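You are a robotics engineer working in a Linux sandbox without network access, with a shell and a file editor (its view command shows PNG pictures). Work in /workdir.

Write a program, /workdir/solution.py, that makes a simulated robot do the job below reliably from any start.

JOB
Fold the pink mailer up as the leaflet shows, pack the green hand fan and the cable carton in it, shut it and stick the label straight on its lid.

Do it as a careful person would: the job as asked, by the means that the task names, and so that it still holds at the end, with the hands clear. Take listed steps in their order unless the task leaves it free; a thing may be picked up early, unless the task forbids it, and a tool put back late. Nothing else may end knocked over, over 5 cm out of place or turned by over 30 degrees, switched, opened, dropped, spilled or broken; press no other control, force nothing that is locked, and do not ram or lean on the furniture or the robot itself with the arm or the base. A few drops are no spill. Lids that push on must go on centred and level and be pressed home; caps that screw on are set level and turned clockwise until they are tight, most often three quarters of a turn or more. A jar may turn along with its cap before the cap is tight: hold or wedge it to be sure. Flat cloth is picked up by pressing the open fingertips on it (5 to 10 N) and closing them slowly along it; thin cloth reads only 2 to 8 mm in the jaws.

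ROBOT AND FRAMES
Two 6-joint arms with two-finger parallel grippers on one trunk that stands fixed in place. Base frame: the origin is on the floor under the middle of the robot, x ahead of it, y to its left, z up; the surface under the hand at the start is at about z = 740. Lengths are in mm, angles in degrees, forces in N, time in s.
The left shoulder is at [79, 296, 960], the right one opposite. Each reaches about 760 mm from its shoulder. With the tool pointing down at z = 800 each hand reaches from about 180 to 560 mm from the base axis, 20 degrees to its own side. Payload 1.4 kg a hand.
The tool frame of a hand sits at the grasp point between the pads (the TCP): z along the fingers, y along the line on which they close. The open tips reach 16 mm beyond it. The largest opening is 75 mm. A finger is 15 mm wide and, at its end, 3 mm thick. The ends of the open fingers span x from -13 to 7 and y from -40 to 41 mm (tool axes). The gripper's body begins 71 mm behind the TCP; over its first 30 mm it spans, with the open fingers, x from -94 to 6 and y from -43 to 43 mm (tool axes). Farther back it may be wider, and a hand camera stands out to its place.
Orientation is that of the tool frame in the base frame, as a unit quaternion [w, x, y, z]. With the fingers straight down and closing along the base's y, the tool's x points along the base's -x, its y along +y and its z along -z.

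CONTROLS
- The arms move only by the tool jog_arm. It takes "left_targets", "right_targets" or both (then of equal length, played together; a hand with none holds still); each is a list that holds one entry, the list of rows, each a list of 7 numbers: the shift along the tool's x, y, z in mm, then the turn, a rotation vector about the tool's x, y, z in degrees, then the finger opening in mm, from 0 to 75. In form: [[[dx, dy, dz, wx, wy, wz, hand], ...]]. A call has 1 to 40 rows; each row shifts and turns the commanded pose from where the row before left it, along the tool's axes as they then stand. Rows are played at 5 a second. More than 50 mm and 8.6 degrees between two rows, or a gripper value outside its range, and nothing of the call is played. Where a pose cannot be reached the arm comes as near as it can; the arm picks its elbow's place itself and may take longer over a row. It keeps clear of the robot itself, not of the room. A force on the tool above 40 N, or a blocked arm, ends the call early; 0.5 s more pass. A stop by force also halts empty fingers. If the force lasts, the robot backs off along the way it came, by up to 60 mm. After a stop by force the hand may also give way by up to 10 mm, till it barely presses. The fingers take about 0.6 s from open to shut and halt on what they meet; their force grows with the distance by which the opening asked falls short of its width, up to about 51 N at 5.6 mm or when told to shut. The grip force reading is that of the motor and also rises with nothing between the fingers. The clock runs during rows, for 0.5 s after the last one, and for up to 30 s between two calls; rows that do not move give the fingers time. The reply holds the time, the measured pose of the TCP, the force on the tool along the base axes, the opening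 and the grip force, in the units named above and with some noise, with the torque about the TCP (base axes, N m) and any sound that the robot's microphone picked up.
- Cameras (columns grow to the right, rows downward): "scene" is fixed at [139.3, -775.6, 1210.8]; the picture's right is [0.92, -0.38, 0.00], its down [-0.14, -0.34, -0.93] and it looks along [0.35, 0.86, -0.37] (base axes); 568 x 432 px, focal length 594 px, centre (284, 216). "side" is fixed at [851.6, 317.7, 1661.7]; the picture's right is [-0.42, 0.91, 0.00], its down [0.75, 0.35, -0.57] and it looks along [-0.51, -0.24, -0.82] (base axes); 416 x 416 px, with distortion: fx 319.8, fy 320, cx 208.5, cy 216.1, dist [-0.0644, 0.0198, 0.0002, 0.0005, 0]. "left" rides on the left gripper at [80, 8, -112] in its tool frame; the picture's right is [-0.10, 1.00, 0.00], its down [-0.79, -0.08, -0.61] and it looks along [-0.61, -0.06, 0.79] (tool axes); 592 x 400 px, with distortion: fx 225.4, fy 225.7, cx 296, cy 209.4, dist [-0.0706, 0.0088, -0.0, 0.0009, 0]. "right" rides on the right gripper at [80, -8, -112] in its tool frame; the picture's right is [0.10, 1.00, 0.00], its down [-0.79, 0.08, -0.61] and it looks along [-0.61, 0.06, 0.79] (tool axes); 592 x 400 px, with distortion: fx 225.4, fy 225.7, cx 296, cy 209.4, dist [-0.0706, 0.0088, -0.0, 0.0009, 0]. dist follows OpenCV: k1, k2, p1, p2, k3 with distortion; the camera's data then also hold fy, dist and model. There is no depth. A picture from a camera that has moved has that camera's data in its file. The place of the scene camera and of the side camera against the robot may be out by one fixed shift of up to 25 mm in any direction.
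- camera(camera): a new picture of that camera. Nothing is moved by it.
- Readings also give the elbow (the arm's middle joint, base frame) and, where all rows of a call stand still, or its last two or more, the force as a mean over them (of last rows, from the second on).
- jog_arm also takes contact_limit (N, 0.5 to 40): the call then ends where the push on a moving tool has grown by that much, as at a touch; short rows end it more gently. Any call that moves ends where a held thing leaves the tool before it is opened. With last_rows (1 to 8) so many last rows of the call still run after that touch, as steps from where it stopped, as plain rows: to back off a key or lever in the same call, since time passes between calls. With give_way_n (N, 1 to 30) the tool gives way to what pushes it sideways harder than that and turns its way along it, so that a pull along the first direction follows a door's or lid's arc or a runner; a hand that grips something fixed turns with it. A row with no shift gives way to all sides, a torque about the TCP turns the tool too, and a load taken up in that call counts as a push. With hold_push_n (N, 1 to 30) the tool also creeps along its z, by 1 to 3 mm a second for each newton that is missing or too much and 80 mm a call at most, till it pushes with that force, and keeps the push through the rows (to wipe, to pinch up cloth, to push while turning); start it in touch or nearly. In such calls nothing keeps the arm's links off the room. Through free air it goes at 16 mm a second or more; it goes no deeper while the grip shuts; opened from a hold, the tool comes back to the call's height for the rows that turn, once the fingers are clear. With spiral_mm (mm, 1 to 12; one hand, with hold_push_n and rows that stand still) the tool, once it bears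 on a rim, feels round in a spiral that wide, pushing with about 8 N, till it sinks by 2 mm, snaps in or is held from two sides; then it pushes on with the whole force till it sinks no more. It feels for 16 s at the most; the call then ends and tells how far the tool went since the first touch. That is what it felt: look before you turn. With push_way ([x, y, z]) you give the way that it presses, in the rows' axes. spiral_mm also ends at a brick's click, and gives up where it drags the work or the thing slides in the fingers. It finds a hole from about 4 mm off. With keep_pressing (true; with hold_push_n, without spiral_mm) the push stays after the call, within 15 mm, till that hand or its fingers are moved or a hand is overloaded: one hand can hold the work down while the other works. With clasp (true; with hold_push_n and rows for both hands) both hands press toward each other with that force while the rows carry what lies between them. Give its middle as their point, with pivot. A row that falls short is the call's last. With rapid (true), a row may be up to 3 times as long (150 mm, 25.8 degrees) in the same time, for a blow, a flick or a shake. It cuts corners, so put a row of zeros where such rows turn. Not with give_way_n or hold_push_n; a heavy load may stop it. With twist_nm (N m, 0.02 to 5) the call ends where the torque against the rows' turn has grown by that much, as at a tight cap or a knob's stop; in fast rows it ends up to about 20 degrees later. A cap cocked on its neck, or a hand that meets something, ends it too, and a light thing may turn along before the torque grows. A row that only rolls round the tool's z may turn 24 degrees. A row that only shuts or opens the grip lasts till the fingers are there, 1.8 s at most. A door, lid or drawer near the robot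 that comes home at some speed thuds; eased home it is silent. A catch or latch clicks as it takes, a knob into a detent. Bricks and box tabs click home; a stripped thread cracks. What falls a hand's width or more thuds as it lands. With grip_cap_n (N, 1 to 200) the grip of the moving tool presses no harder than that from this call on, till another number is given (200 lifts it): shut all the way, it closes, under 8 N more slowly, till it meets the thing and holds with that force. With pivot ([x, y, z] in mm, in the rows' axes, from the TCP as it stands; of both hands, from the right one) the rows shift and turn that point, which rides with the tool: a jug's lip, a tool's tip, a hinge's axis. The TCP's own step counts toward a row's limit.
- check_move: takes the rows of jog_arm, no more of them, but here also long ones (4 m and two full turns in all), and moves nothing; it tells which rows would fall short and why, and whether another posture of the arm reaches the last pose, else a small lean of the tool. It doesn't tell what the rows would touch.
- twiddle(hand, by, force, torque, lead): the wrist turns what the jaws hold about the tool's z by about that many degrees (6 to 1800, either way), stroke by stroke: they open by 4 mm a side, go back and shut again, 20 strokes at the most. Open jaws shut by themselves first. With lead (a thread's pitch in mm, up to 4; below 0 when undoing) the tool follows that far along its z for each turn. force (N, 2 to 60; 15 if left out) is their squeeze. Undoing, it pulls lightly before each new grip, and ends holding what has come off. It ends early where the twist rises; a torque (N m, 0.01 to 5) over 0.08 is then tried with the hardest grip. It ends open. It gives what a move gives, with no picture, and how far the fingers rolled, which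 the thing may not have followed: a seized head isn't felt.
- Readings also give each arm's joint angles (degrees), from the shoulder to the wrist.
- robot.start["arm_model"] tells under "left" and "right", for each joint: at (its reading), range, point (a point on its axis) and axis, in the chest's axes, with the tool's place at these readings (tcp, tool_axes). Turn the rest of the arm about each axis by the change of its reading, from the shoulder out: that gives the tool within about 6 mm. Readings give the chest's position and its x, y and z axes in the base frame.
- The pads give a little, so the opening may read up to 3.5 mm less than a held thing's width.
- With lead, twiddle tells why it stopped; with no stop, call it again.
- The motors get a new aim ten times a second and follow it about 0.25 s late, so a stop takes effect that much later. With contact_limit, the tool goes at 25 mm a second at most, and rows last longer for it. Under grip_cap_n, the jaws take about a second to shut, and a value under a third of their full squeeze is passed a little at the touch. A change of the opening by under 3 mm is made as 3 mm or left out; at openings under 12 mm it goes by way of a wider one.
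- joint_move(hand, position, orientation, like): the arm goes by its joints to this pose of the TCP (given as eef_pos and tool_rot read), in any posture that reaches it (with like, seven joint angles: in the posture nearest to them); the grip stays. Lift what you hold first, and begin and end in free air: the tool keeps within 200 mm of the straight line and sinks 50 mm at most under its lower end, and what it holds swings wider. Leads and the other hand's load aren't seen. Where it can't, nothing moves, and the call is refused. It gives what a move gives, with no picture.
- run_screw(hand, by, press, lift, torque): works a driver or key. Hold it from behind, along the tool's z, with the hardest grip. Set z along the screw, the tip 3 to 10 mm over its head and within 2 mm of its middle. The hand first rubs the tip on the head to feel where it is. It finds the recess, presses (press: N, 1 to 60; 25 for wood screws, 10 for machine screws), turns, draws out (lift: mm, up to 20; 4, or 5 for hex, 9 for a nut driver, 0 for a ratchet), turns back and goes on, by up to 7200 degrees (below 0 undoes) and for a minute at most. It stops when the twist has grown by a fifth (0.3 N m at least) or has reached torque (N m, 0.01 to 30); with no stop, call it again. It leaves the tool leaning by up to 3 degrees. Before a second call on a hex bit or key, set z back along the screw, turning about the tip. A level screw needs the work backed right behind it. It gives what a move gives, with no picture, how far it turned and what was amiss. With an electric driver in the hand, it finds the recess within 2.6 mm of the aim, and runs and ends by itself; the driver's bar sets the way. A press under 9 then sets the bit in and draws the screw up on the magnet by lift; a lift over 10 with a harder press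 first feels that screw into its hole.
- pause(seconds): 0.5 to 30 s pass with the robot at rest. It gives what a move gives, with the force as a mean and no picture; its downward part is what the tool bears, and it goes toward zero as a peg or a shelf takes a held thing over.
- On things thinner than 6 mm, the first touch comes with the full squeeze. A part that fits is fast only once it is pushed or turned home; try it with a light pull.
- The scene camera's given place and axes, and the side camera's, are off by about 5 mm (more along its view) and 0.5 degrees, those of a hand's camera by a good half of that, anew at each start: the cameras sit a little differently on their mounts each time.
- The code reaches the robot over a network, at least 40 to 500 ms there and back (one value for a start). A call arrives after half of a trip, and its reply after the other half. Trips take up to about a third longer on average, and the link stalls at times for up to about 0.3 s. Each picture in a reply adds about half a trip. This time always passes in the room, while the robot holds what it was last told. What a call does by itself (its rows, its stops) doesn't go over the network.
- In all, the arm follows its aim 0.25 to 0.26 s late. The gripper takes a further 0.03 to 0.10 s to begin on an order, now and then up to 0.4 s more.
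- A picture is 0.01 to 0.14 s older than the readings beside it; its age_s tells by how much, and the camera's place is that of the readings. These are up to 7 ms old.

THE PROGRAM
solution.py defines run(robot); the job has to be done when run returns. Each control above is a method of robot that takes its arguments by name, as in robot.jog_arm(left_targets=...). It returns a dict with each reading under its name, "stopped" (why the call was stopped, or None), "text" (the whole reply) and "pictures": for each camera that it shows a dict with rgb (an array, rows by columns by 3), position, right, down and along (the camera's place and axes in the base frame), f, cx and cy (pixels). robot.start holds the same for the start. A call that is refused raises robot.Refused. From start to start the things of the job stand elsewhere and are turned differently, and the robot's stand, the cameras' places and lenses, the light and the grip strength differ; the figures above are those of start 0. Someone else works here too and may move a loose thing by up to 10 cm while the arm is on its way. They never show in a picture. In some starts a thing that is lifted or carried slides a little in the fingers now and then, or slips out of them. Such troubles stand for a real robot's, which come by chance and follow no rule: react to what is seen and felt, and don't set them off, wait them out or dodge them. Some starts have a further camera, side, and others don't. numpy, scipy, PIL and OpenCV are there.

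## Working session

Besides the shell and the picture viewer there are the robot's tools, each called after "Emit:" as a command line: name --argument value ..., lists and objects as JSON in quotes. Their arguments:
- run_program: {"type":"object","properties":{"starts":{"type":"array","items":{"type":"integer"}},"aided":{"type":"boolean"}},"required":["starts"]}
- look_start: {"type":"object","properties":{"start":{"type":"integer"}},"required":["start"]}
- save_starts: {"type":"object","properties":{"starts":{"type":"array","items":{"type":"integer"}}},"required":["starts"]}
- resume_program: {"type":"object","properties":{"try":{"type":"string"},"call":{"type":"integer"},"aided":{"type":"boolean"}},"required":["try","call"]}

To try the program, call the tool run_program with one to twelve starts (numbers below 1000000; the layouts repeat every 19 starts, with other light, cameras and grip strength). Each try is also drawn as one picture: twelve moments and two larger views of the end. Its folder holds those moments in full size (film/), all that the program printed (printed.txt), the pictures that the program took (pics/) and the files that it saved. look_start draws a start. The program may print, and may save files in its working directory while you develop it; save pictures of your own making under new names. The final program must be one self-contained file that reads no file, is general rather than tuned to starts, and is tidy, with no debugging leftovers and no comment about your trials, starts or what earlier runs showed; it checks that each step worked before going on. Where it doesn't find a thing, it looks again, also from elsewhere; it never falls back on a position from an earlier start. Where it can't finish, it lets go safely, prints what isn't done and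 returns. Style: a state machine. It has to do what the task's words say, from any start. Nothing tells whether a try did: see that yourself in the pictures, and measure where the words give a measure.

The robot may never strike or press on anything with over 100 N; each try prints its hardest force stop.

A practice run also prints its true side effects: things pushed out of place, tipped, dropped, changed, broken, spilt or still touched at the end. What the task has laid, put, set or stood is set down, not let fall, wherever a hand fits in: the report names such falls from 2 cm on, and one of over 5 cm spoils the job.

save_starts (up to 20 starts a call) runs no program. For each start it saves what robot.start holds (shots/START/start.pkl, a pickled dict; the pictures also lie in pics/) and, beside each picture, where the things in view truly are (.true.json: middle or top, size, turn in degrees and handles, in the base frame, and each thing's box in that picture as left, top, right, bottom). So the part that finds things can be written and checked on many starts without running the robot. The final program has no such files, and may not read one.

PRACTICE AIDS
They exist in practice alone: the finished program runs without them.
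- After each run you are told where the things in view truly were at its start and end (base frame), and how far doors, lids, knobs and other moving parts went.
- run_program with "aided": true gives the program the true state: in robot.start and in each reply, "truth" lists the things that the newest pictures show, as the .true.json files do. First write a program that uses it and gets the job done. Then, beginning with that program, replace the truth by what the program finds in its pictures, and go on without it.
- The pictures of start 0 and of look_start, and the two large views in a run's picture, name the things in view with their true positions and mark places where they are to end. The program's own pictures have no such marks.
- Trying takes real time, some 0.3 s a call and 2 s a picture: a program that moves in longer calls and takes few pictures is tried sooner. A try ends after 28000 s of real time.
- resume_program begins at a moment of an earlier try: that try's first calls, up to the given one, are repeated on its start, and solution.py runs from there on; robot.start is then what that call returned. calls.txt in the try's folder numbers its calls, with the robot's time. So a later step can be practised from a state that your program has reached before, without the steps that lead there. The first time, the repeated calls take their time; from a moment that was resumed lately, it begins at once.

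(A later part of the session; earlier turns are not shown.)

```bash
cd /workdir && cat p/d_plan.py p/e_arms.py p/f_ways.py
```

```text
# ---------------------------------------------------------------- clearance and free paths

class Block(NamedTuple):
    """A box-shaped obstacle: the pose of its middle and half its size."""
    pose: np.ndarray
    half: np.ndarray


def block(T, low, high):
    low, high = np.array(low, float), np.array(high, float)
    return Block(T @ shift(*(low + high) / 2), (high - low) / 2)


FURNITURE = [block(EYE, (-500, -1500, 0), (1500, 1500, TABLE)),
             block(EYE, (-200, -450, 790), (150, 450, 850)),
             block(EYE, (20, 260, 850), (100, 340, 990)),
             block(EYE, (20, -340, 850), (100, -260, 990)),
             block(EYE, (-100, -35, 850), (0, 35, 1800))]

# Balls (x, y, z, radius) that fill one finger, the tool, and the links by their joint's number.
FINGER_BALLS = np.array([(3, 1, 12, 4), (-5, 1, 11, 4), (2, 1, 3, 5), (-11, 1, 3, 5), (1, 1, -8, 6),
                         (-20, 1, -8, 6), (0, 3, -20, 8), (-15, 3, -20, 8), (-31, 3, -21, 8),
                         (-2, 6, -35, 10), (-25, 6, -35, 10), (-47, 6, -36, 10), (-6, 11, -52, 14),
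                         (-31, 11, -52, 14), (-56, 11, -53, 14), (-81, 11, -58, 14)], float)
TOOL_BALLS = np.array([(x, y, -70, 15) for x in (-82, -57, -31, -6) for y in (-33, -11, 11, 33)]
                      + [(-44, 0, z, 31) for z in (-105, -130, -155, -180)]
                      + [(x, 0, -121, 8) for x in (0, 15, 30, 45, 60)]
                      + [(87, y, -121, 18) for y in (-9, 9)], float)
LINK_BALLS = {2: np.array([(-60, 0, z, 38) for z in (40, 85, 130, 175, 215)], float),
              3: np.array([(-50, 0, 74, 34), (-80, 0, 74, 34), (0, -14, 0, 36), (0, 14, 0, 36),
                           (-42, 0, 42, 27)], float)}
NO_LOAD = np.zeros((0, 4))


def arm_balls(hand, Q, grip, load=NO_LOAD):
    """Centres (posture, ball, 3) and radii of the balls that fill an arm and what it holds."""
    joints = chain(hand, np.atleast_2d(Q))
    finger = FINGER_BALLS + [0, grip / 2, 0, 0]
    tool = np.vstack([finger, finger * [1, -1, 1, 1], TOOL_BALLS, load]) + [*WRIST_TO_TCP, 0]
    parts = {5: tool, **LINK_BALLS}
    centres = [joints[j][0][:, None] + balls[:, :3] @ joints[j][2].transpose(0, 2, 1)
               for j, balls in parts.items()]
    return np.concatenate(centres, 1), np.concatenate([balls[:, 3] for balls in parts.values()])


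def mailer_blocks(base, angles):
    blocks = []
    for name, T in panel_poses(base, angles).items():
        outline = PANELS[name].outline
        parts = [outline[[0, 2, -1]], outline[3:7]] if name.endswith('wing') else [outline]
        blocks += [block(T, (*part.min(0), 0), (*part.max(0), CARD)) for part in parts]
    return blocks


def clearances(centres, radii, blocks, other=None):
    """Distance (posture, obstacle) from the balls to each block and, last, to the other arm's balls."""
    gaps = []
    for b in blocks:
        d = np.abs((centres - b.pose[:3, 3]) @ b.pose[:3, :3]) - b.half
        gaps.append((norm(np.maximum(d, 0)) + np.minimum(d.max(-1), 0) - radii).min(-1))
    if other is not None:
        theirs = other[0][0]
        square = (centres ** 2).sum(-1)[..., None] + (theirs ** 2).sum(-1) - 2 * centres @ theirs.T
        gaps.append((np.sqrt(np.abs(square)) - radii[:, None] - other[1]).min((1, 2)))
    return np.stack(gaps, -1)


def find_path(hand, start, goal, gaps, margin=18.):
    """Postures that lead from start to goal; gaps(postures) gives their clearances."""
    def marks(Q):
        p, _, R = chain(hand, np.atleast_2d(Q))[-1]
        return np.hstack([p + R @ (WRIST_TO_TCP + v) for v in (TIP, (87, 0, -121), (-44, 0, -190))]) / 3 ** .5

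    ends = np.array([start, goal])
    end_marks, end_gaps = marks(ends), gaps(ends)

    def free(Q):
        away = norm(marks(Q)[:, None] - end_marks)
        needed = np.minimum(margin, (end_gaps - 2 + .2 * away[..., None]).min(1))
        return (gaps(Q) > needed).all(1)

    def passable(a, b):
        steps = int(max(norm(marks(a) - marks(b))[0] / 9, np.abs(a - b).max() / 3)) + 2
        return free(np.linspace(a, b, steps)).all()

    if passable(start, goal):
        return [start, goal]
    random = np.random.default_rng(0)
    nodes = []
    for end in ends:
        T = fk(hand, end)
        nodes += [ik(hand, shift(z=up) @ T @ shift(z=-back)) for up in (0, 40, 90, 160) for back in (0, 40, 90)][1:]
    for spread in (30, 60, 100):
        for _ in range(110):
            T = fk(hand, start + np.clip(random.uniform(-.3, 1.3), 0, 1) * (goal - start))
            step = random.normal((-.2, .4 * SIDE[hand], .8), .8) * spread
            nodes.append(ik(hand, shift(*step) @ T @ pose(from_rotvec(random.normal(0, spread / 8, 3)))))
    nodes = np.array(nodes)
    nodes = nodes[joint_margin(nodes) > 3]
    nodes = np.vstack([ends, nodes[free(nodes)]])
    M = marks(nodes)
    cost = 30 + norm(M[:, None] - M)
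    cost += cost ** 2 / 600
    known = set()
    for _ in range(1500):
        before = dijkstra(cost, indices=1, return_predecessors=True)[1]
        if before[0] < 0:
            break
        route = [0]
        while route[-1] != 1:
            route.append(before[route[-1]])
        for i, j in zip(route, route[1:]):
            if (i, j) not in known and not passable(nodes[i], nodes[j]):
                cost[i, j] = cost[j, i] = np.inf
                break
            known.add((i, j))
        else:
            path = [0]
            while path[-1] != 1:
                later = route[route.index(path[-1]) + 1:]
                path.append(next(j for j in later[::-1] if j == later[0] or passable(nodes[path[-1]], nodes[j])))
            return list(nodes[path])
    raise Trouble(f'no free way for the {hand} arm')


# ---------------------------------------------------------------- motion

class Arms:
    """Moves the hands through true poses, by way of the tracker's model of the arms' errors."""

    def __init__(self, robot, tracker):
        self.robot, self.tracker = robot, tracker
        self.reply = robot.start
        self.aim = {h: read_pose(self.reply, h) for h in HANDS}
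        self.grip = {h: float(np.clip(self.reply[h + '_width'], 0, 75)) for h in HANDS}
        self.load = dict.fromkeys(HANDS, NO_LOAD)
        self.clicks = 0

    def reading(self, hand):
        return read_pose(self.reply, hand)

    def where(self, hand):
        return self.tracker.true_pose(hand, self.reading(hand))

    def width(self, hand):
        return self.reply[hand + '_width']

    def balls(self, hand):
        return arm_balls(hand, ik(hand, self.where(hand)), self.grip[hand], self.load[hand])

    def aim_for(self, hand, w):
        """The command that gives the way's pose, led beyond it so that the soft joints exert its force."""
        T = self.tracker.command(hand, w.pose)
        if not w.force.any():
            return T
        q = ik(hand, T)
        point = apply(T @ inv(w.pose), w.point)
        torque = np.array([axis @ np.cross(point - origin, w.force) for origin, axis, _ in chain(hand, q)])
        return fk(hand, q + np.degrees(torque / 1000 / JOINT_STIFFNESS))

    def rows(self, aims, step=15., turn=5.):
        """Rows of at most so much that lead one hand or both through lists of (aim, opening)."""
        aims = {h: [(self.aim[h], 0)] + aims[h] for h in aims}
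        rows = {h: [] for h in aims}
        for legs in zip(*[zip(a, a[1:]) for a in aims.values()]):
            moves = [inv(A) @ B for (A, _), (B, _) in legs]
            n = int(max(max(norm(D[:3, 3]) / step, norm(to_rotvec(D[:3, :3])) / turn) for D in moves)) + 1
            for hand, ((A, _), (B, grip)) in zip(aims, legs):
                rows[hand] += [(blend(A, B, (i + 1) / n), grip) for i in range(n)]
        return rows

    def follow(self, ways, step=15., turn=5., **options):
        """Straight moves through the ways of one hand or both."""
        self.play(self.rows({h: [(self.aim_for(h, w), w.grip) for w in ways[h]] for h in ways}, step, turn), **options)

    def travel(self, hand, w, blocks, step=40.):
        """Go to a way on a path that keeps clear of the blocks and of the other arm."""
        other = self.balls(OTHER[hand])
        widest = max(w.grip, self.grip[hand])

        def gaps(Q):
            return clearances(*arm_balls(hand, Q, widest, self.load[hand]), blocks, other)

        start, goal = ik(hand, self.tracker.true_pose(hand, self.aim[hand])), ik(hand, w.pose)
        if joint_margin(goal) < 0:
            raise Trouble(f'the {hand} arm cannot reach that far')
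        path = [ik(hand, self.tracker.command(hand, fk(hand, q))) for q in find_path(hand, start, goal, gaps)]
        rows = []
        for a, b in zip(path, path[1:]):
            fine = [fk(hand, q) for q in np.linspace(a, b, 11)]
            moves = [inv(A) @ B for A, B in zip(fine, fine[1:])]
            n = int(10 * max(max(norm(D[:3, 3]) / step, norm(to_rotvec(D[:3, :3])) * 5 / step) for D in moves)) + 1
            rows += [(fk(hand, q), w.grip) for q in [*np.linspace(a, b, n + 1)[1:], b]]
        self.play({hand: rows})

    def play(self, rows, **options):
        """Send (aim, opening) rows; raises Trouble if the robot ends them early."""
        for hand in rows:
            if min(joint_margin(ik(hand, T)) for T, _ in rows[hand]) < -2:
                raise Trouble(f'the {hand} arm cannot make that move')
        done = 0
        while done < max(map(len, rows.values())):
            targets = {}
            for hand in rows:
                steps = []
                for T, grip in rows[hand][done:done + 40]:
                    D = inv(self.aim[hand]) @ T
                    steps.append([*map(float, D[:3, 3]), *map(float, to_rotvec(D[:3, :3])), float(grip)])
                    self.aim[hand], self.grip[hand] = T, grip
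                targets[hand + '_targets'] = [steps]
            self.reply = self.robot.jog_arm(**targets, **options)
            self.clicks += self.reply['text'].count('click')
            stop = self.reply['stopped'] or 'out of reach' * ('out of reach' in self.reply['text'])
            if not stop:
                done += 40
                continue
            meant, self.aim = self.aim, {h: self.reading(h) for h in HANDS}
            slip = re.search(r'row (\d+) .*held thing left', stop)
            if not slip or any(len(self.load[h]) for h in rows):
                raise Trouble(f'the move was stopped: {stop}')
            done += int(slip[1])
            self.play(self.rows({h: [rows[h][done - 1] if h in rows else (meant[h], self.grip[h])] for h in HANDS}))

# ---------------------------------------------------------------- ways of the left hand in the mailer's frame

FINGER_CORNERS = np.array([(x, y, z) for z in np.arange(16, -20, -3.)
                           for x in (7, np.interp(z, [-20, 16], [-38, -8]))
                           for y in (0, np.interp(z, [-20, 16], [7.3, 3]))])


def along(x, table):
    """Interpolate the other columns of a table by its first."""
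    table = np.array(table, float)
    return [np.interp(x, table[:, 0], column) for column in table.T[1:]]


def against(panel, angles, spot, R, grip=0., finger=-1, force=0., within=False):
    """A finger that touches the outer face of a panel, or the inner, its tip near a spot of the flat outline."""
    T = panel_poses(EYE, angles)[panel]
    if within:
        T = T @ shift(z=CARD) @ np.diag([1., 1, -1, 1])
    point, inward = apply(T, [*spot, 0]), T[:3, 2]
    fingers = [finger] if grip else [1, -1]
    corners = np.vstack([(FINGER_CORNERS + [0, grip / 2, 0]) * [1, s, 1] for s in fingers])
    flat = apply(inv(T) @ way(point, R, grip, pad(grip, finger)).pose, corners)
    touching = inside(PANELS[panel].outline, flat[:, :2]) | (corners[:, 2] == TIP[2])
    return way(point - inward * flat[touching, 2].max(), R, grip, pad(grip, finger), inward * force)


def pinching(panel, angles, spot, tail, grip=0.):
    """Fingers about a panel, with the tool's tail toward an azimuth in the panel's plane."""
    z, y = -np.array([cosd(tail), sind(tail), 0]), np.array([0, 0, -1.])
    return Way(panel_poses(EYE, angles)[panel] @ pose(np.c_[np.cross(y, z), y, z], (*spot, CARD / 2)), grip)


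class Edge(NamedTuple):
    """A panel's cut edge, by which a pad can lift it about a hinge."""
    panel: str
    hinge: str
    spot: tuple
    push: float
    top: float

    def way(self, rise, push=0., away=0., depth=0.):
        """The pad at the edge, so far along its arc, pushing toward the hinge and bearing the fold."""
        fold = PANELS[self.hinge]
        arm = [*self.spot, -1] - fold.hinge
        R = rot('x', np.degrees(rise / arm[1]))
        lift = np.interp(rise, [0, 2.7, 14], [-3, 0, 1.6 * (push > 0)])
        return way(fold.hinge + R @ arm + [0, away, 0], lean(90, 12, 180), 50, pad(50, 1) - [0, 0, depth], R @ [0, -push, lift])


WING_EDGE = Edge('wing', 'left wing', (208, 168), 11, 63)
FLAP_EDGE = Edge('inner', 'left top', (0, 267), 8, 80)
HOLD_LID = way((195, 85, CARD), lean(165, 15, 180), force=(0, -4, -20))
HOLD_FRONT = way((-85, 40, CARD), lean(180, 4, 90), force=(.5, 0, -14))
HOLD_BASE = way((-15, 30, CARD), lean(150, 12, 110), force=(0, 0, -20))
HOLD_FLAP = way((0, 177, CARD), lean(100, 28, 175), force=(0, 0, -20))


def at_edge(spot, camera, push=0.):
    """Shut fingertips on the table that press sideways against the blank's left edge."""
    R = lean(90, 3, camera)
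    corners = np.array([(x, y, TIP[2]) for x in (-8, 7) for y in (-3, 3)])
    return way((*spot, -1), R, 0, corners[(corners @ R[1]).argmin()], (0, -push, 0))


def under_lid(angle, out=0.):
    """Shut fingers under the lid's left corner; they slide toward the back wall as it goes over."""
    R = lean(*along(angle, [(15, 102, 62, 180), (40, 104, 62, 180), (70, 92, 58, 180), (100, 88, 48, 180),
                            (135, 70, 18, 110)]))
    spot = along(angle, [(20, 247, 86), (45, 236, 86), (60, 236, 86), (115, 195, 65), (135, 150, 50)])
    return against('lid', {**FLAT, 'back': angle}, spot, R).moved(shift(y=out))


def on_back_wall(angle, force):
    w = against('back', {**FLAT, 'back': angle}, (126, 45), lean(60, 12, 105))
    return w._replace(force=rot('y', 18) @ [0, 0, -force])


def wing_pinch(front=0., back=0., grip=0.):
    """The wing swivels in a light grip while the lid swings up, with the front wall flat on the table."""
    tail = np.interp(.7 * front + back, [0, 40, 60, 80], [97, 95, 85, 70])
    tipped = inv(panel_poses(EYE, {**FLAT, 'front': front})['front'])
    return pinching('left wing', {**FLAT, 'back': back, 'left wing': 45}, (205, 153), tail, grip).moved(tipped)


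def on_front_wall(angle, force=0.):
    """The outer pad reaches a little past the front wall's top edge."""
    tilt, grip, Y = along(angle, [(30, 10, 50, -50), (100, 18, 30, -50)])
    slope = max(angle, 90 - tilt)
    edge = apply(panel_poses(EYE, {**FLAT, 'front': angle})['front'], (-136.5, Y, 0))
    push = np.clip(angle + 10, 55, 160)
    return way(edge + [11 * cosd(slope), 0, -11 * sind(slope)], lean(180, tilt, 90), grip, pad(grip, -1),
               (force * sind(push), 0, force * cosd(push)))


EAR_LEANS = {'front': [(-20, 108, 34, 226), (60, 120, 42, 230), (120, 115, 44, 228), (165, 100, 46, 212)],
             'back': [(0, 60, 28, 186), (30, 85, 41, 195), (60, 115, 48, 210), (90, 145, 48, 212),
                      (120, 178, 44, 210), (165, 185, 44, 205)]}


def on_ear(wall, wall_angle, angle):
    """Shut fingertips low on the ear, where they hardly bear on its wall."""
    ear = f'left {wall} ear'
    return against(ear, {**FLAT, wall: wall_angle, ear: angle}, (79 if wall == 'back' else -79, 157),
                   lean(*along(angle, EAR_LEANS[wall])))


def on_wing(angle):
    return against('left wing', {**FLAT, 'back': 89, 'left wing': angle}, (205, 156), lean(150, 40, 210), within=True)


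def astride(inner, z, outer, tilt=0, back=31, down=0.):
    """Fingers at the left side, leaning back from the lid: Y and height of the inner pad's end, Y of the outer one's."""
    grip = float(np.clip((outer - inner) / cosd(tilt), 0, 75))
    return way((-8, inner, z), rot('y', -back) @ lean(90, tilt, 180), grip, pad(grip, -1), (0, 0, -down))


HOLD_SIDE = way((-25, 158, CARD), lean(105, 30, 185), force=(0, 0, -18))
HOLD_WALL = way((-2, 110, 34), rot('y', -32) @ lean(90, 0, 180), 40, force=(0, 0, -11))
ASIDE = way((0, 200, 120), lean(90, 20, 180))
ON_TOP = way((-4, 110, 79), lean(170, 8, 90))
AT_FOOT = astride(105, 18, 115)


FLAP_UP = [astride(Y, z, 0, *tilts) for Y, z, *tilts in (
    (286, 5, 45, 10), (262, 5, 45, 10), (250, 18, 46, 10), (242, 45, 48, 12), (212, 88, 48, 20), (175, 115, 42),
    (133, 127, 28), (100, 124, 18), (76, 114, 16))]
FLAP_OVER = [astride(76, 114, Y, 16) for Y in (95, 115, 135, 148)] + [
    astride(Y, z, outer, tilt, down=2) for Y, z, outer, tilt in ((60, 104, 133, 14), (51, 90, 124, 10), (48, 77, 121, 5))]
FLAP_IN = [astride(Y, z, outer, down=down) for Y, z, outer, down in (
    (49, 62, 120, 2.5), (55, 48, 119, 2.5), (65, 36, 119, 2.5), (78, 30, 118, 2), (88, 19, 118, 1))]

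HOLD_RIM = way((-10, 107.5, 79), lean(95, 38, 185), force=(0, -2.5, -19))
HOLD_CORNER = way((-60, 72, 46), lean(90, 16, 90), 34, force=(3, 0, -16))
WING_LEANS = [(-12, 85, 35, 240), (20, 90, 42, 240), (55, 100, 45, 240), (90, 115, 45, 240), (120, 130, 45, 240),
              (150, 145, 45, 240), (176, 155, 47, 235)]


def behind_wing(angle, force=0.):
    angles = {**FLAT, 'back': 88, 'lid': -4 * (angle > 100), 'left wing': angle}
    return against('left wing', angles, (205, 155), lean(*along(angle, WING_LEANS)), force=force)


def tuck_pinch(tuck, grip=0.):
    return pinching('tuck', {**FLAT, 'back': 88, 'tuck': tuck}, (308, 20), 25, grip)


def at_corner(lid, tuck, reach, back, slack=0.):
    """Jaws astride the tuck's fold: the near fingertip on the tuck, so far from the fold, the far one on the lid."""
    poses = panel_poses(EYE, {**FLAT, 'back': 90, 'lid': lid, 'tuck': tuck})
    R = rot('y', -back) @ lean(90, 10, 90)
    near = apply(poses['tuck'], (256.5 + reach, 10, -1))
    face = (apply(poses['lid'], np.linspace((258, 10, 0), (160, 10, 0), 99)) - near) @ R
    grip = min(75, face[face[:, 2] <= 0, 1].max(initial=0) + slack) if slack < 75 else 75
    on_tuck = np.interp(tuck, [38, 78], [0, 200 if slack else 150]) / reach
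    on_lid = (200 - on_tuck * (reach + 120 * cosd(tuck))) / 85 * (not slack)
    return way(near, R, grip, pad(grip, -1), on_tuck * poses['tuck'][:3, 2] + on_lid * poses['lid'][:3, 2])


def on_lid(lid, back, force):
    """The far fingertip alone."""
    return against('lid', {**FLAT, 'back': 90, 'lid': lid}, (224, 10), rot('y', -back) @ lean(90, 10, 90), 75, 1, force)


TUCK_OVER = [at_corner(*key, 99) for key in ((-2, 30, 58, 18), (0, 42, 58, 18), (5, 56, 58, 18), (7, 72, 56, 18), (7, 88, 53, 16),
                                             (6, 103, 49, 12), (6, 116, 45, 10))]
LID_DOWN = [at_corner(*key) for key in ((10, 114, 44, 10), (20, 113, 43, 12), (30, 113, 42, 15), (39, 114, 41, 19), (47, 115, 41, 23),
                                        (54, 115, 40, 26), (60, 115, 39, 27), (65, 114, 38, 28))]
LID_HOME = [on_lid(*key) for key in ((66, 24, 3), (72, 24, 3), (82, 24, 4), (90, 24, 5), (91, 24, 10))]
```

```bash
cd /workdir && cat p/g_goods.py p/h_label.py p/j_job.py
```

```text
# ---------------------------------------------------------------- the goods

class Goods(NamedTuple):
    """A thing to pack, in a frame on the table under its middle with x along it."""
    parts: list
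    spot: tuple
    width: float
    packed: np.ndarray
    lean: float

    def blocks(self, T):
        return [block(T, *part) for part in self.parts]

    def balls(self):
        balls = []
        for low, high in self.parts:
            r = (high[2] - low[2]) / 2
            axes = [np.linspace(a + .8 * r, b - .8 * r, int((b - a) / r / 1.5) + 1) for a, b in zip(low[:2], high[:2])]
            balls += [(x, y, low[2] + r, r) for x in axes[0] for y in axes[1]]
        return np.array(balls)

    def grasp(self, camera, tilt):
        """Fingers on both long sides, with the camera toward one end and the tail leaning toward it."""
        return way(self.spot, lean(camera, tilt, camera), self.width + 26)


GOODS = {'fan': Goods([((2, -46, 0), (95, 46, 42)), ((-95, -18, 0), (2, 18, 30))], (-30, 0, 10), 36,
                      pose(rot('y', -10) @ rot('z', -90), (2, 0, 10)), 0),
         'carton': Goods([((-37.5, -20, 0), (37.5, 20, 18))], (0, 0, 4), 40, pose(p=(2, 52, 31)), 30)}

# ---------------------------------------------------------------- the label, in a frame at its middle with x away from its free end

LABEL = 50.
LABEL_BEND = LABEL / 3
ON_LID = shift(1.5, 0, 78)


def label_pinch(tilt, swivel, grip=0., corner=1):
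    """The right hand's pads about a corner of the label's free end, which they bend up by tilt as they shut."""
    bent = [-LABEL_BEND - 19 * cosd(tilt), 19 * sind(tilt)]
    x, z = np.array(bent) + np.subtract([-39, -10], bent) * grip / 32
    R = rot('y', tilt) @ rot('z', swivel) @ rot('y', -90) @ lean(0, 0, 270)
    return way((x, 30 if corner > 0 else -39, z), R, grip, pad(grip, 1))


def fit_label(pic, camera, guess, level=1.):
    """Pose of the label from its white edges; level is how far it may tilt from the guess."""
    turns = rot('z', np.repeat([0, 90, 180, 270], 16))
    points = np.einsum('nij,nj->ni', turns, np.c_[np.full(64, LABEL), np.tile(np.linspace(-44, 44, 16), 4), np.zeros(64)])
    outward = turns[:, :, 0]
    white = pic['rgb'].min(2).astype(np.float32)
    x = np.zeros(6)

    def placed(x):
        return guess @ pose(from_rotvec(x[3:]), x[:3])

    for radius in (20, 12, 6, 3, 3):
        T = inv(camera) @ placed(x)
        pixels, normals = image_normals(pic, apply(T, points), np.cross(outward, [0, 0, 1]) @ T[:3, :3].T)
        normals *= np.sign(((project(pic, apply(T, points + outward)) - pixels) * normals).sum(1))[:, None]
        found, fall, before, after = edge_search(white, pixels, normals, radius)
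        good = (fall > 50) & (before > 130) & (after < .7 * before)

        def errors(x):
            misses = ((project(pic, apply(inv(camera) @ placed(x), points)) - found) * normals).sum(1)
            return np.r_[misses[good], x / [40, 40, 8, level, level, 20]]

        x = least_squares(errors, x, loss='cauchy').x
    return placed(x), (np.abs(errors(x)[:-6]) < 1).sum()

# ---------------------------------------------------------------- the job

def sided(hand, w):
    return w if hand == 'left' else w.mirrored()


class Job:
    def __init__(self, robot):
        self.robot = robot
        self.tracker = Tracker(robot.start)
        self.arms = Arms(robot, self.tracker)
        self.holding = dict.fromkeys(HANDS)
        self.others = []
        self.things = {}

    @property
    def box(self):
        return self.tracker.box()

    def angle(self, hinge):
        return self.tracker.angles()[hinge]

    def obstacles(self):
        goods = [b for name, T in self.things.items() for b in GOODS[name].blocks(T)]
        return FURNITURE + self.others + goods + mailer_blocks(self.box, self.tracker.angles())

    def placed(self, hand, w):
        """A way of the left hand in the mailer's frame, as it is for this hand in the room."""
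        return sided(hand, w).moved(self.box)

    def goto(self, hand, w):
        self.arms.travel(hand, self.placed(hand, w), self.obstacles())

    def do(self, hand, ways, step=12., **options):
        self.arms.follow({hand: [self.placed(hand, w) for w in ways]}, step, **options)

    def steer(self, hand, ways, lead=np.zeros(3)):
        """Go through ways one by one, each led by as much as the loaded arm has lagged before."""
        for w in ways:
            w = self.placed(hand, w)
            self.arms.follow({hand: [w.moved(shift(*lead))]}, 8)
            lag = apply(w.pose, TIP) - apply(self.arms.where(hand), TIP)
            lead = np.clip(lead + .7 * lag, -25, 25)
            self.peek(hand, f'lag {lag}', 'lid tuck')  # dev
        return lead

    def hold(self, hand, w):
        """Press the mailer down; a way with open fingers first shuts them on a wall."""
        if self.holding[hand] is w:
            return
        self.let_go(hand)
        if w.grip:
            self.goto(hand, Way(shift(z=62) @ w.pose, w.grip))
            self.do(hand, [Way(w.pose, w.grip)] + [Way(w.pose)] * 7 + [w.gripping(0)], 10, grip_cap_n=30)
        else:
            self.goto(hand, Way(shift(z=25) @ w.pose))
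            self.look(hand)
            self.do(hand, [Way(shift(z=-1) @ w.pose), w], 10)
        self.holding[hand] = w
        self.show(hand, 'hold', '')  # dev

    def let_go(self, hand):
        if self.holding[hand] is not None:
            here = Way(self.arms.where(hand))
            if self.holding[hand].grip:
                wide = here.gripping(self.holding[hand].grip - 4)
                self.arms.follow({hand: [here, wide, wide, wide, wide.moved(shift(z=65))]}, grip_cap_n=200)
            else:
                self.arms.follow({hand: [here, here.moved(shift(z=30))]})
            self.holding[hand] = None

    def calibrate(self):
        tracker, start = self.tracker, self.robot.start
        for hand in HANDS:
            pic, reading = start['pictures'][hand], read_pose(start, hand)
            found = find_blank(pic, tracker.camera(hand, reading))
            if hand == 'left':
                for i, spread in enumerate((30, 30, 5)):
                    tracker.loosen(tracker.BOX.start + i, spread, found[i])
            tracker.update(hand, reading, 75, pic, (16, 12, 8, 5, 3, 3), found)
        self.bias = tracker.x[42:45] - np.array(self.robot.tbox)[[0, 1, 3]]; self.bias[2] = 0  # dev
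        for w in (way((0, 150, 110), lean(90, 40, 180), 75), way((40, 170, 90), lean(0, 5, 100), 75),
                  way((-30, 110, 90), lean(90, 10, 140), 75)):
            for hand in HANDS:
                self.goto(hand, w)
                self.look(hand)

    def ease(self, hand, ways):
        """The least room, in degrees to a joint's end or in mm to the surroundings, along ways in the room."""
        Q = np.array([ik(hand, w.pose) for w in ways])
        gaps = clearances(*arm_balls(hand, Q, max(w.grip for w in ways)), FURNITURE[1:] + self.others)
        return min(joint_margin(Q).min(), gaps.min())

    def drag(self, goal, spots):
        """Slide the mailer toward a pose, clamped between two fingertips."""
        path = [blend(self.box, goal, t) for t in np.linspace(0, 1, 7)]

        def best(hand, spot):
            options = [sided(hand, at_edge(spot, camera, 3.5)) for camera in (180, 205, 230, 255)]
            return max(((self.ease(hand, [w.moved(T) for T in path]), w) for w in options), key=lambda o: o[0])

        plans = [{h: best(h, spot) for h in HANDS} for spot in spots]
        plan = max(plans, key=lambda p: min(20, *(ease for ease, _ in p.values())))
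        print('ease', [[round(e) for e, _ in p.values()] for p in plans])  # dev
        fingers = {h: w for h, (_, w) in plan.items()}

        def off(hand, out, up):
            return Way(self.box @ shift(0, out * SIDE[hand], up) @ fingers[hand].pose)

        for hand in HANDS:
            self.let_go(hand)
            self.arms.travel(hand, off(hand, 10, 30), self.obstacles())
            self.look(hand)
        path = [blend(self.box, goal, t) for t in np.linspace(0, 1, 7)]
        ways = {h: [off(h, 9, 8), off(h, 8, -3), w.moved(path[0])] for h, w in fingers.items()}
        self.arms.follow(ways, 8)
        self.arms.follow({h: [w.moved(T) for T in path] for h, w in fingers.items()}, 12)
        lead = dict.fromkeys(HANDS, np.zeros(3))
        for _ in range(4):
            lags = [(goal @ w.pose - self.arms.where(h))[:2, 3] for h, w in fingers.items()]
            print('lag', lags, self.folds(''))  # dev
            lags = [np.array([lag[0], np.mean(lags, 0)[1], 0]) for lag in lags]
            if max(map(norm, lags)) < 4:
                break
            lead = {h: lead[h] + lag for h, lag in zip(HANDS, lags)}
            self.arms.follow({h: [w.moved(shift(*lead[h]) @ goal)] for h, w in fingers.items()}, 6)
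        here = {h: Way(self.arms.where(h)) for h in HANDS}
        self.arms.follow({h: [w.moved(shift(0, 8 * SIDE[h], up)) for up in (0, 35)] for h, w in here.items()})
        for hand in HANDS:
            self.look(hand)
        self.show('left', 'drag', '')  # dev

    def edge_height(self, hand, edge):
        T = panel_poses(EYE, self.tracker.angles())[f'{hand} {edge.panel}']
        return apply(T, (edge.spot[0], edge.spot[1] * SIDE[hand], 0))[2]

    def lift_edge(self, hand, edge, enough):
        """Press a pad against a cut edge and carry the panel up by it, till the fold has taken a set."""
        for _ in range(4):
            rest = self.edge_height(hand, edge)
            rest *= rest > 4
            depth = min(rest, 9)
            self.goto(hand, Way(shift(z=28) @ edge.way(rest, 0, 10, depth).pose, 50))
            self.look(hand)
            push = edge.push * (1 - depth / 20)
            self.do(hand, [Way(shift(z=12) @ edge.way(rest, 0, 8, depth).pose, 50), edge.way(rest, 0, 5, depth),
                           edge.way(rest, push, 0, depth)], 8)
            for rise in (3, 9):
                self.do(hand, [edge.way(rest + rise, push, 0, depth)], 3)
            self.do(hand, [edge.way(rise, push * np.interp(rise, [35, 80], [1, .45]), 0, depth)
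                           for rise in np.arange(rest + 11, edge.top + 1, 4)], 8)
            self.show(hand, 'lifted')  # dev
            back = [edge.way(.5 * edge.top, .4 * push, 0, depth), Way(edge.way(.35 * edge.top, 0, 14, depth).pose, 50)]
            self.do(hand, back + [back[-1].moved(shift(z=30))])
            self.look(hand, f'{hand} {edge.panel}')
            self.show(hand, f'off {self.edge_height(hand, edge):.0f}')  # dev
            if self.edge_height(hand, edge) > enough:
                return
        raise Trouble(f'the {hand} {edge.panel} would not come up')

    def raise_wall(self, wall, top):
        """Take the wing between the pads and swing the lid up about the front wall's fold or the back wall's."""
        pinch = wing_pinch()
        low = lambda Y, z: way((205, Y, z), pinch.pose[:3, :3], 40, pad(40, 1))
        self.goto('left', low(186, 25))
        self.look('left')
        self.do('left', [low(180, 3), low(140, 3), low(128, 20)], 10)
        self.do('left', [Way(pinch.pose @ shift(y=1.5 - grip / 2), grip) for grip in (30, 20, 10)] + [pinch] * 8, grip_cap_n=9)
        self.show('left', 'pinch')  # dev
        self.do('left', [wing_pinch(**{wall: a}) for a in np.linspace(0, top / 2, 4)])
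        self.show('left', 'raised')  # dev
        self.do('left', [wing_pinch(**{wall: a}) for a in np.linspace(top / 2, top, 4)])
        self.show('left', 'raised')  # dev
        back = [wing_pinch(**{wall: a}) for a in np.linspace(top, .4 * top, 5)]
        self.do('left', back)
        wide = Way(back[-1].pose @ shift(y=15), 40)
        self.do('left', [back[-1].gripping(40), wide, wide, wide.backed(45)], grip_cap_n=200)
        self.show('left', 'open')  # dev
        if wall == 'front':
            self.arms.follow({'left': [Way(shift(y=45) @ self.arms.where('left'), 40)]})
            self.let_go('right')
        self.look('left', wall, 'lid')
        self.show('left', 'off')  # dev

    def crease_back_wall(self):
        rest = self.angle('back') + .6 * self.angle('lid')
        self.goto('left', under_lid(rest - 11, 105))
        self.look('left')
        self.do('left', [under_lid(a) for a in np.linspace(rest - 11, 135, 11)] + [on_back_wall(135, 3)], 15)
        self.show('left', 'over')  # dev
        self.do('left', [on_back_wall(148, 16)])
        self.robot.pause(seconds=6)
        self.robot.camera(camera='scene'); self.show('left', 'pressed')  # dev
        back = [under_lid(a) for a in np.linspace(135, 68, 7)]
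        self.do('left', [on_back_wall(135, 3)] + back + [under_lid(68, 105)], 15)
        self.look('left', 'back', 'lid')
        self.show('left', 'off')  # dev

    def crease_front_wall(self):
        rest = self.angle('front')
        start = on_front_wall(rest).moved(shift(x=-10))
        self.goto('left', start.moved(shift(z=20)))
        self.look('left')
        self.do('left', [start] + [on_front_wall(a, np.interp(a, [30, 60], [4.5, 3])) for a in np.linspace(rest, 135, 14)])
        self.show('left', 'over')  # dev
        self.do('left', [on_front_wall(150, 15)])
        self.robot.pause(seconds=6)
        self.robot.camera(camera='scene'); self.show('left', 'pressed')  # dev
        back = [on_front_wall(a) for a in (140, 120, 100, 80, 66)]
        self.do('left', back + [back[-1].moved(shift(z=35))])
        self.look('left', 'front')
        self.show('left', 'off')  # dev

    def fold_ear(self, hand, wall):
        wall_angle, rest = self.angle(wall), self.angle(f'{hand} {wall} ear')
        start = on_ear(wall, wall_angle, rest - 12)
        self.goto(hand, start.moved(shift(0, 25, 15)))
        self.look(hand)
        self.do(hand, [on_ear(wall, wall_angle, a) for a in np.linspace(rest - 12, 165, 15)])
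        back = [on_ear(wall, wall_angle, a).moved(shift(z=30 * (wall == 'back'))) for a in (145, 125, 105, 85, 62)]
        self.do(hand, back + [back[-1].backed(50)])
        self.look(hand, f'{hand} {wall} ear', wall)
        self.show(hand, 'off')  # dev

    def right_walls(self, hand):
        start = on_front_wall(62).moved(shift(x=-6))
        self.goto(hand, start.moved(shift(z=20)))
        self.do(hand, [start, on_front_wall(80, 1), on_front_wall(92, 1), on_front_wall(80), start, start.moved(shift(z=30))], 5)
        self.look(hand, 'front')
        self.show(hand, 'righted')  # dev
        self.goto(hand, under_lid(66, 105))
        self.look(hand)
        self.do(hand, [under_lid(a) for a in (66, 80, 88, 88, 80)] + [under_lid(76, 105)], 8)
        self.look(hand, 'back')
        self.show(hand, 'righted')  # dev

    def flatten_wing(self):
        start = on_wing(self.angle('left wing') + 14)
        self.goto('left', start)
        self.look('left')
        self.do('left', [start] + [on_wing(a) for a in (10, -10, -35)], 8)
        self.peek('left', 'flat', 'back lid Lwin')  # dev
        self.do('left', [on_wing(a) for a in (-10, 10, 25)])
        self.look('left', 'left wing')
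        self.show('left', 'off')  # dev

    def roll_side(self, hand):
        self.goto(hand, FLAP_UP[0].moved(shift(z=25)))
        self.do(hand, FLAP_UP, 10)
        self.peek(hand, 'pushed')  # dev
        self.do(hand, FLAP_OVER, 8)
        self.peek(hand, 'level')  # dev
        self.seat_tabs(hand)

    def seat_tabs(self, hand):
        self.do(hand, FLAP_IN, 5)
        for _ in range(5):
            self.do(hand, [AT_FOOT.gripping(0)] * 6, grip_cap_n=40)
            self.robot.camera(camera=hand); self.show(hand, 'shut ' + tab(self, hand), 'front back')  # dev
            if self.arms.width(hand) < 12:
                break
            self.do(hand, [AT_FOOT.gripping(self.arms.width(hand) + 5)] * 3)
        else:
            raise Trouble('the side wall is jammed')
        slack = AT_FOOT.gripping(self.arms.width(hand) + 1.3)
        self.do(hand, [slack] * 5 + [slack.pushing(3, 0, -10)] * 3, 8, grip_cap_n=200)
        self.robot.camera(camera=hand); self.show(hand, 'down ' + tab(self, hand), 'front back')  # dev
        self.do(hand, [astride(95, 16, 125, down=5)] * 2 + [astride(95, 98, 125)], 10)
        self.peek(hand, 'off')  # dev
        self.goto(hand, ON_TOP.moved(shift(z=20)))
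        self.look(hand)
        self.do(hand, [ON_TOP] + [ON_TOP.pushing(0, 0, -f) for f in (8, 8, 26, 26, 26, 0)] + [ON_TOP.moved(shift(z=30))], 10)
        self.peek(hand, 'pressed')  # dev

    def pick(self, name, grasp):
        goods, arms = GOODS[name], self.arms
        T = self.things[name]
        w = grasp.moved(T)
        arms.travel('left', w.moved(shift(z=55)), self.obstacles())
        arms.follow({'left': [w] + [w.gripping(0)] * 7}, 10, grip_cap_n=35)
        self.show('left', 'shut', '')  # dev
        del self.things[name]
        balls = goods.balls()
        arms.load['left'] = np.c_[apply(inv(grasp.pose), balls[:, :3]), balls[:, 3]]
        arms.follow({'left': [w.gripping(0).moved(shift(z=60))]})

    def put(self, name, grasp, T, height):
        goods, arms = GOODS[name], self.arms
        w = grasp.gripping(0).moved(T)
        arms.travel('left', w.moved(shift(z=height)), self.obstacles())
        self.peek('left', 'above', 'back lid')  # dev
        arms.follow({'left': [w.moved(shift(z=15)), w, w]}, 10)
        self.peek('left', 'down', 'back lid')  # dev
        arms.load['left'] = NO_LOAD
        free = w.gripping(goods.width + 9)
        arms.follow({'left': [free] * 4 + [free.moved(shift(z=height))]}, 10, grip_cap_n=200)
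        self.things[name] = T
        self.peek('left', 'put', 'back lid')  # dev
        print(self.robot.thing(name))  # dev

    def pack(self, name):
        goods = GOODS[name]
        grasp = goods.grasp(180, goods.lean)
        options = [self.things[name] @ pose(rot('z', a)) for a in ((0, 180) if name == 'carton' else (0,))]
        self.things[name] = max(options, key=lambda T: joint_margin(ik('left', T @ grasp.pose)))
        self.pick(name, grasp)
        self.put(name, grasp, self.box @ goods.packed, 95)

    def fold_wing(self, hand):
        start = behind_wing(self.angle(f'{hand} wing') - 14)
        self.goto(hand, start.moved(shift(3, 28, 5)))
        self.look(hand)
        self.do(hand, [start] + [behind_wing(a, 1.5) for a in np.linspace(5, 90, 7)])
        self.peek(hand, 'half', 'back lid Lwin Rwin')  # dev
        self.do(hand, [behind_wing(a, 1.5) for a in np.linspace(103, 176, 7)] + [behind_wing(176, 2)] * 3)
        self.peek(hand, 'flat', 'back lid Lwin Rwin')  # dev
        self.do(hand, [behind_wing(a) for a in (160, 140, 120, 105, 90, 75, 62)] + [behind_wing(62).backed(40)])
        self.look(hand, f'{hand} wing')
        self.show(hand, 'off', 'back lid Lwin Rwin')  # dev

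    def bend_tuck(self):
        self.goto('left', tuck_pinch(0, 40).moved(shift(y=100)))
        self.look('left', 'lid')
        self.do('left', [tuck_pinch(0, 40)] + [tuck_pinch(0)] * 7, grip_cap_n=20)
        self.do('left', [tuck_pinch(a) for a in np.linspace(0, 80, 7)])
        self.peek('left', 'bent', 'back lid tuck')  # dev
        wide = tuck_pinch(40, 36)
        self.do('left', [tuck_pinch(60), tuck_pinch(40), wide, wide, wide.backed(50)], grip_cap_n=200)
        self.look('left', 'tuck')
        self.show('left', 'off', 'back lid tuck')  # dev

    def shut_lid(self):
        self.goto('left', TUCK_OVER[0].moved(shift(x=6, z=10)))
        self.do('left', TUCK_OVER + toward(TUCK_OVER[-1], LID_DOWN[0], 8), 8)
        lead = self.steer('left', LID_DOWN + LID_DOWN[-1:])
        if not DRY and self.robot.ang['lid'] < 57: raise Trouble('tuck out')  # dev
        self.do('left', toward(LID_DOWN[-1].moved(shift(*lead)), LID_HOME[0], 7), 8)
        self.peek('left', 'open', 'back lid tuck')  # dev
        self.do('left', LID_HOME[1:], 8)
        self.peek('left', 'home', 'back lid tuck')  # dev
        self.do('left', [on_lid(90, 24, 0), on_lid(90, 24, 0).moved(shift(x=-5, z=60))], 8)
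        self.look('left', 'lid')
        self.show('left', 'off', 'back lid tuck Lwin Rwin')  # dev
```

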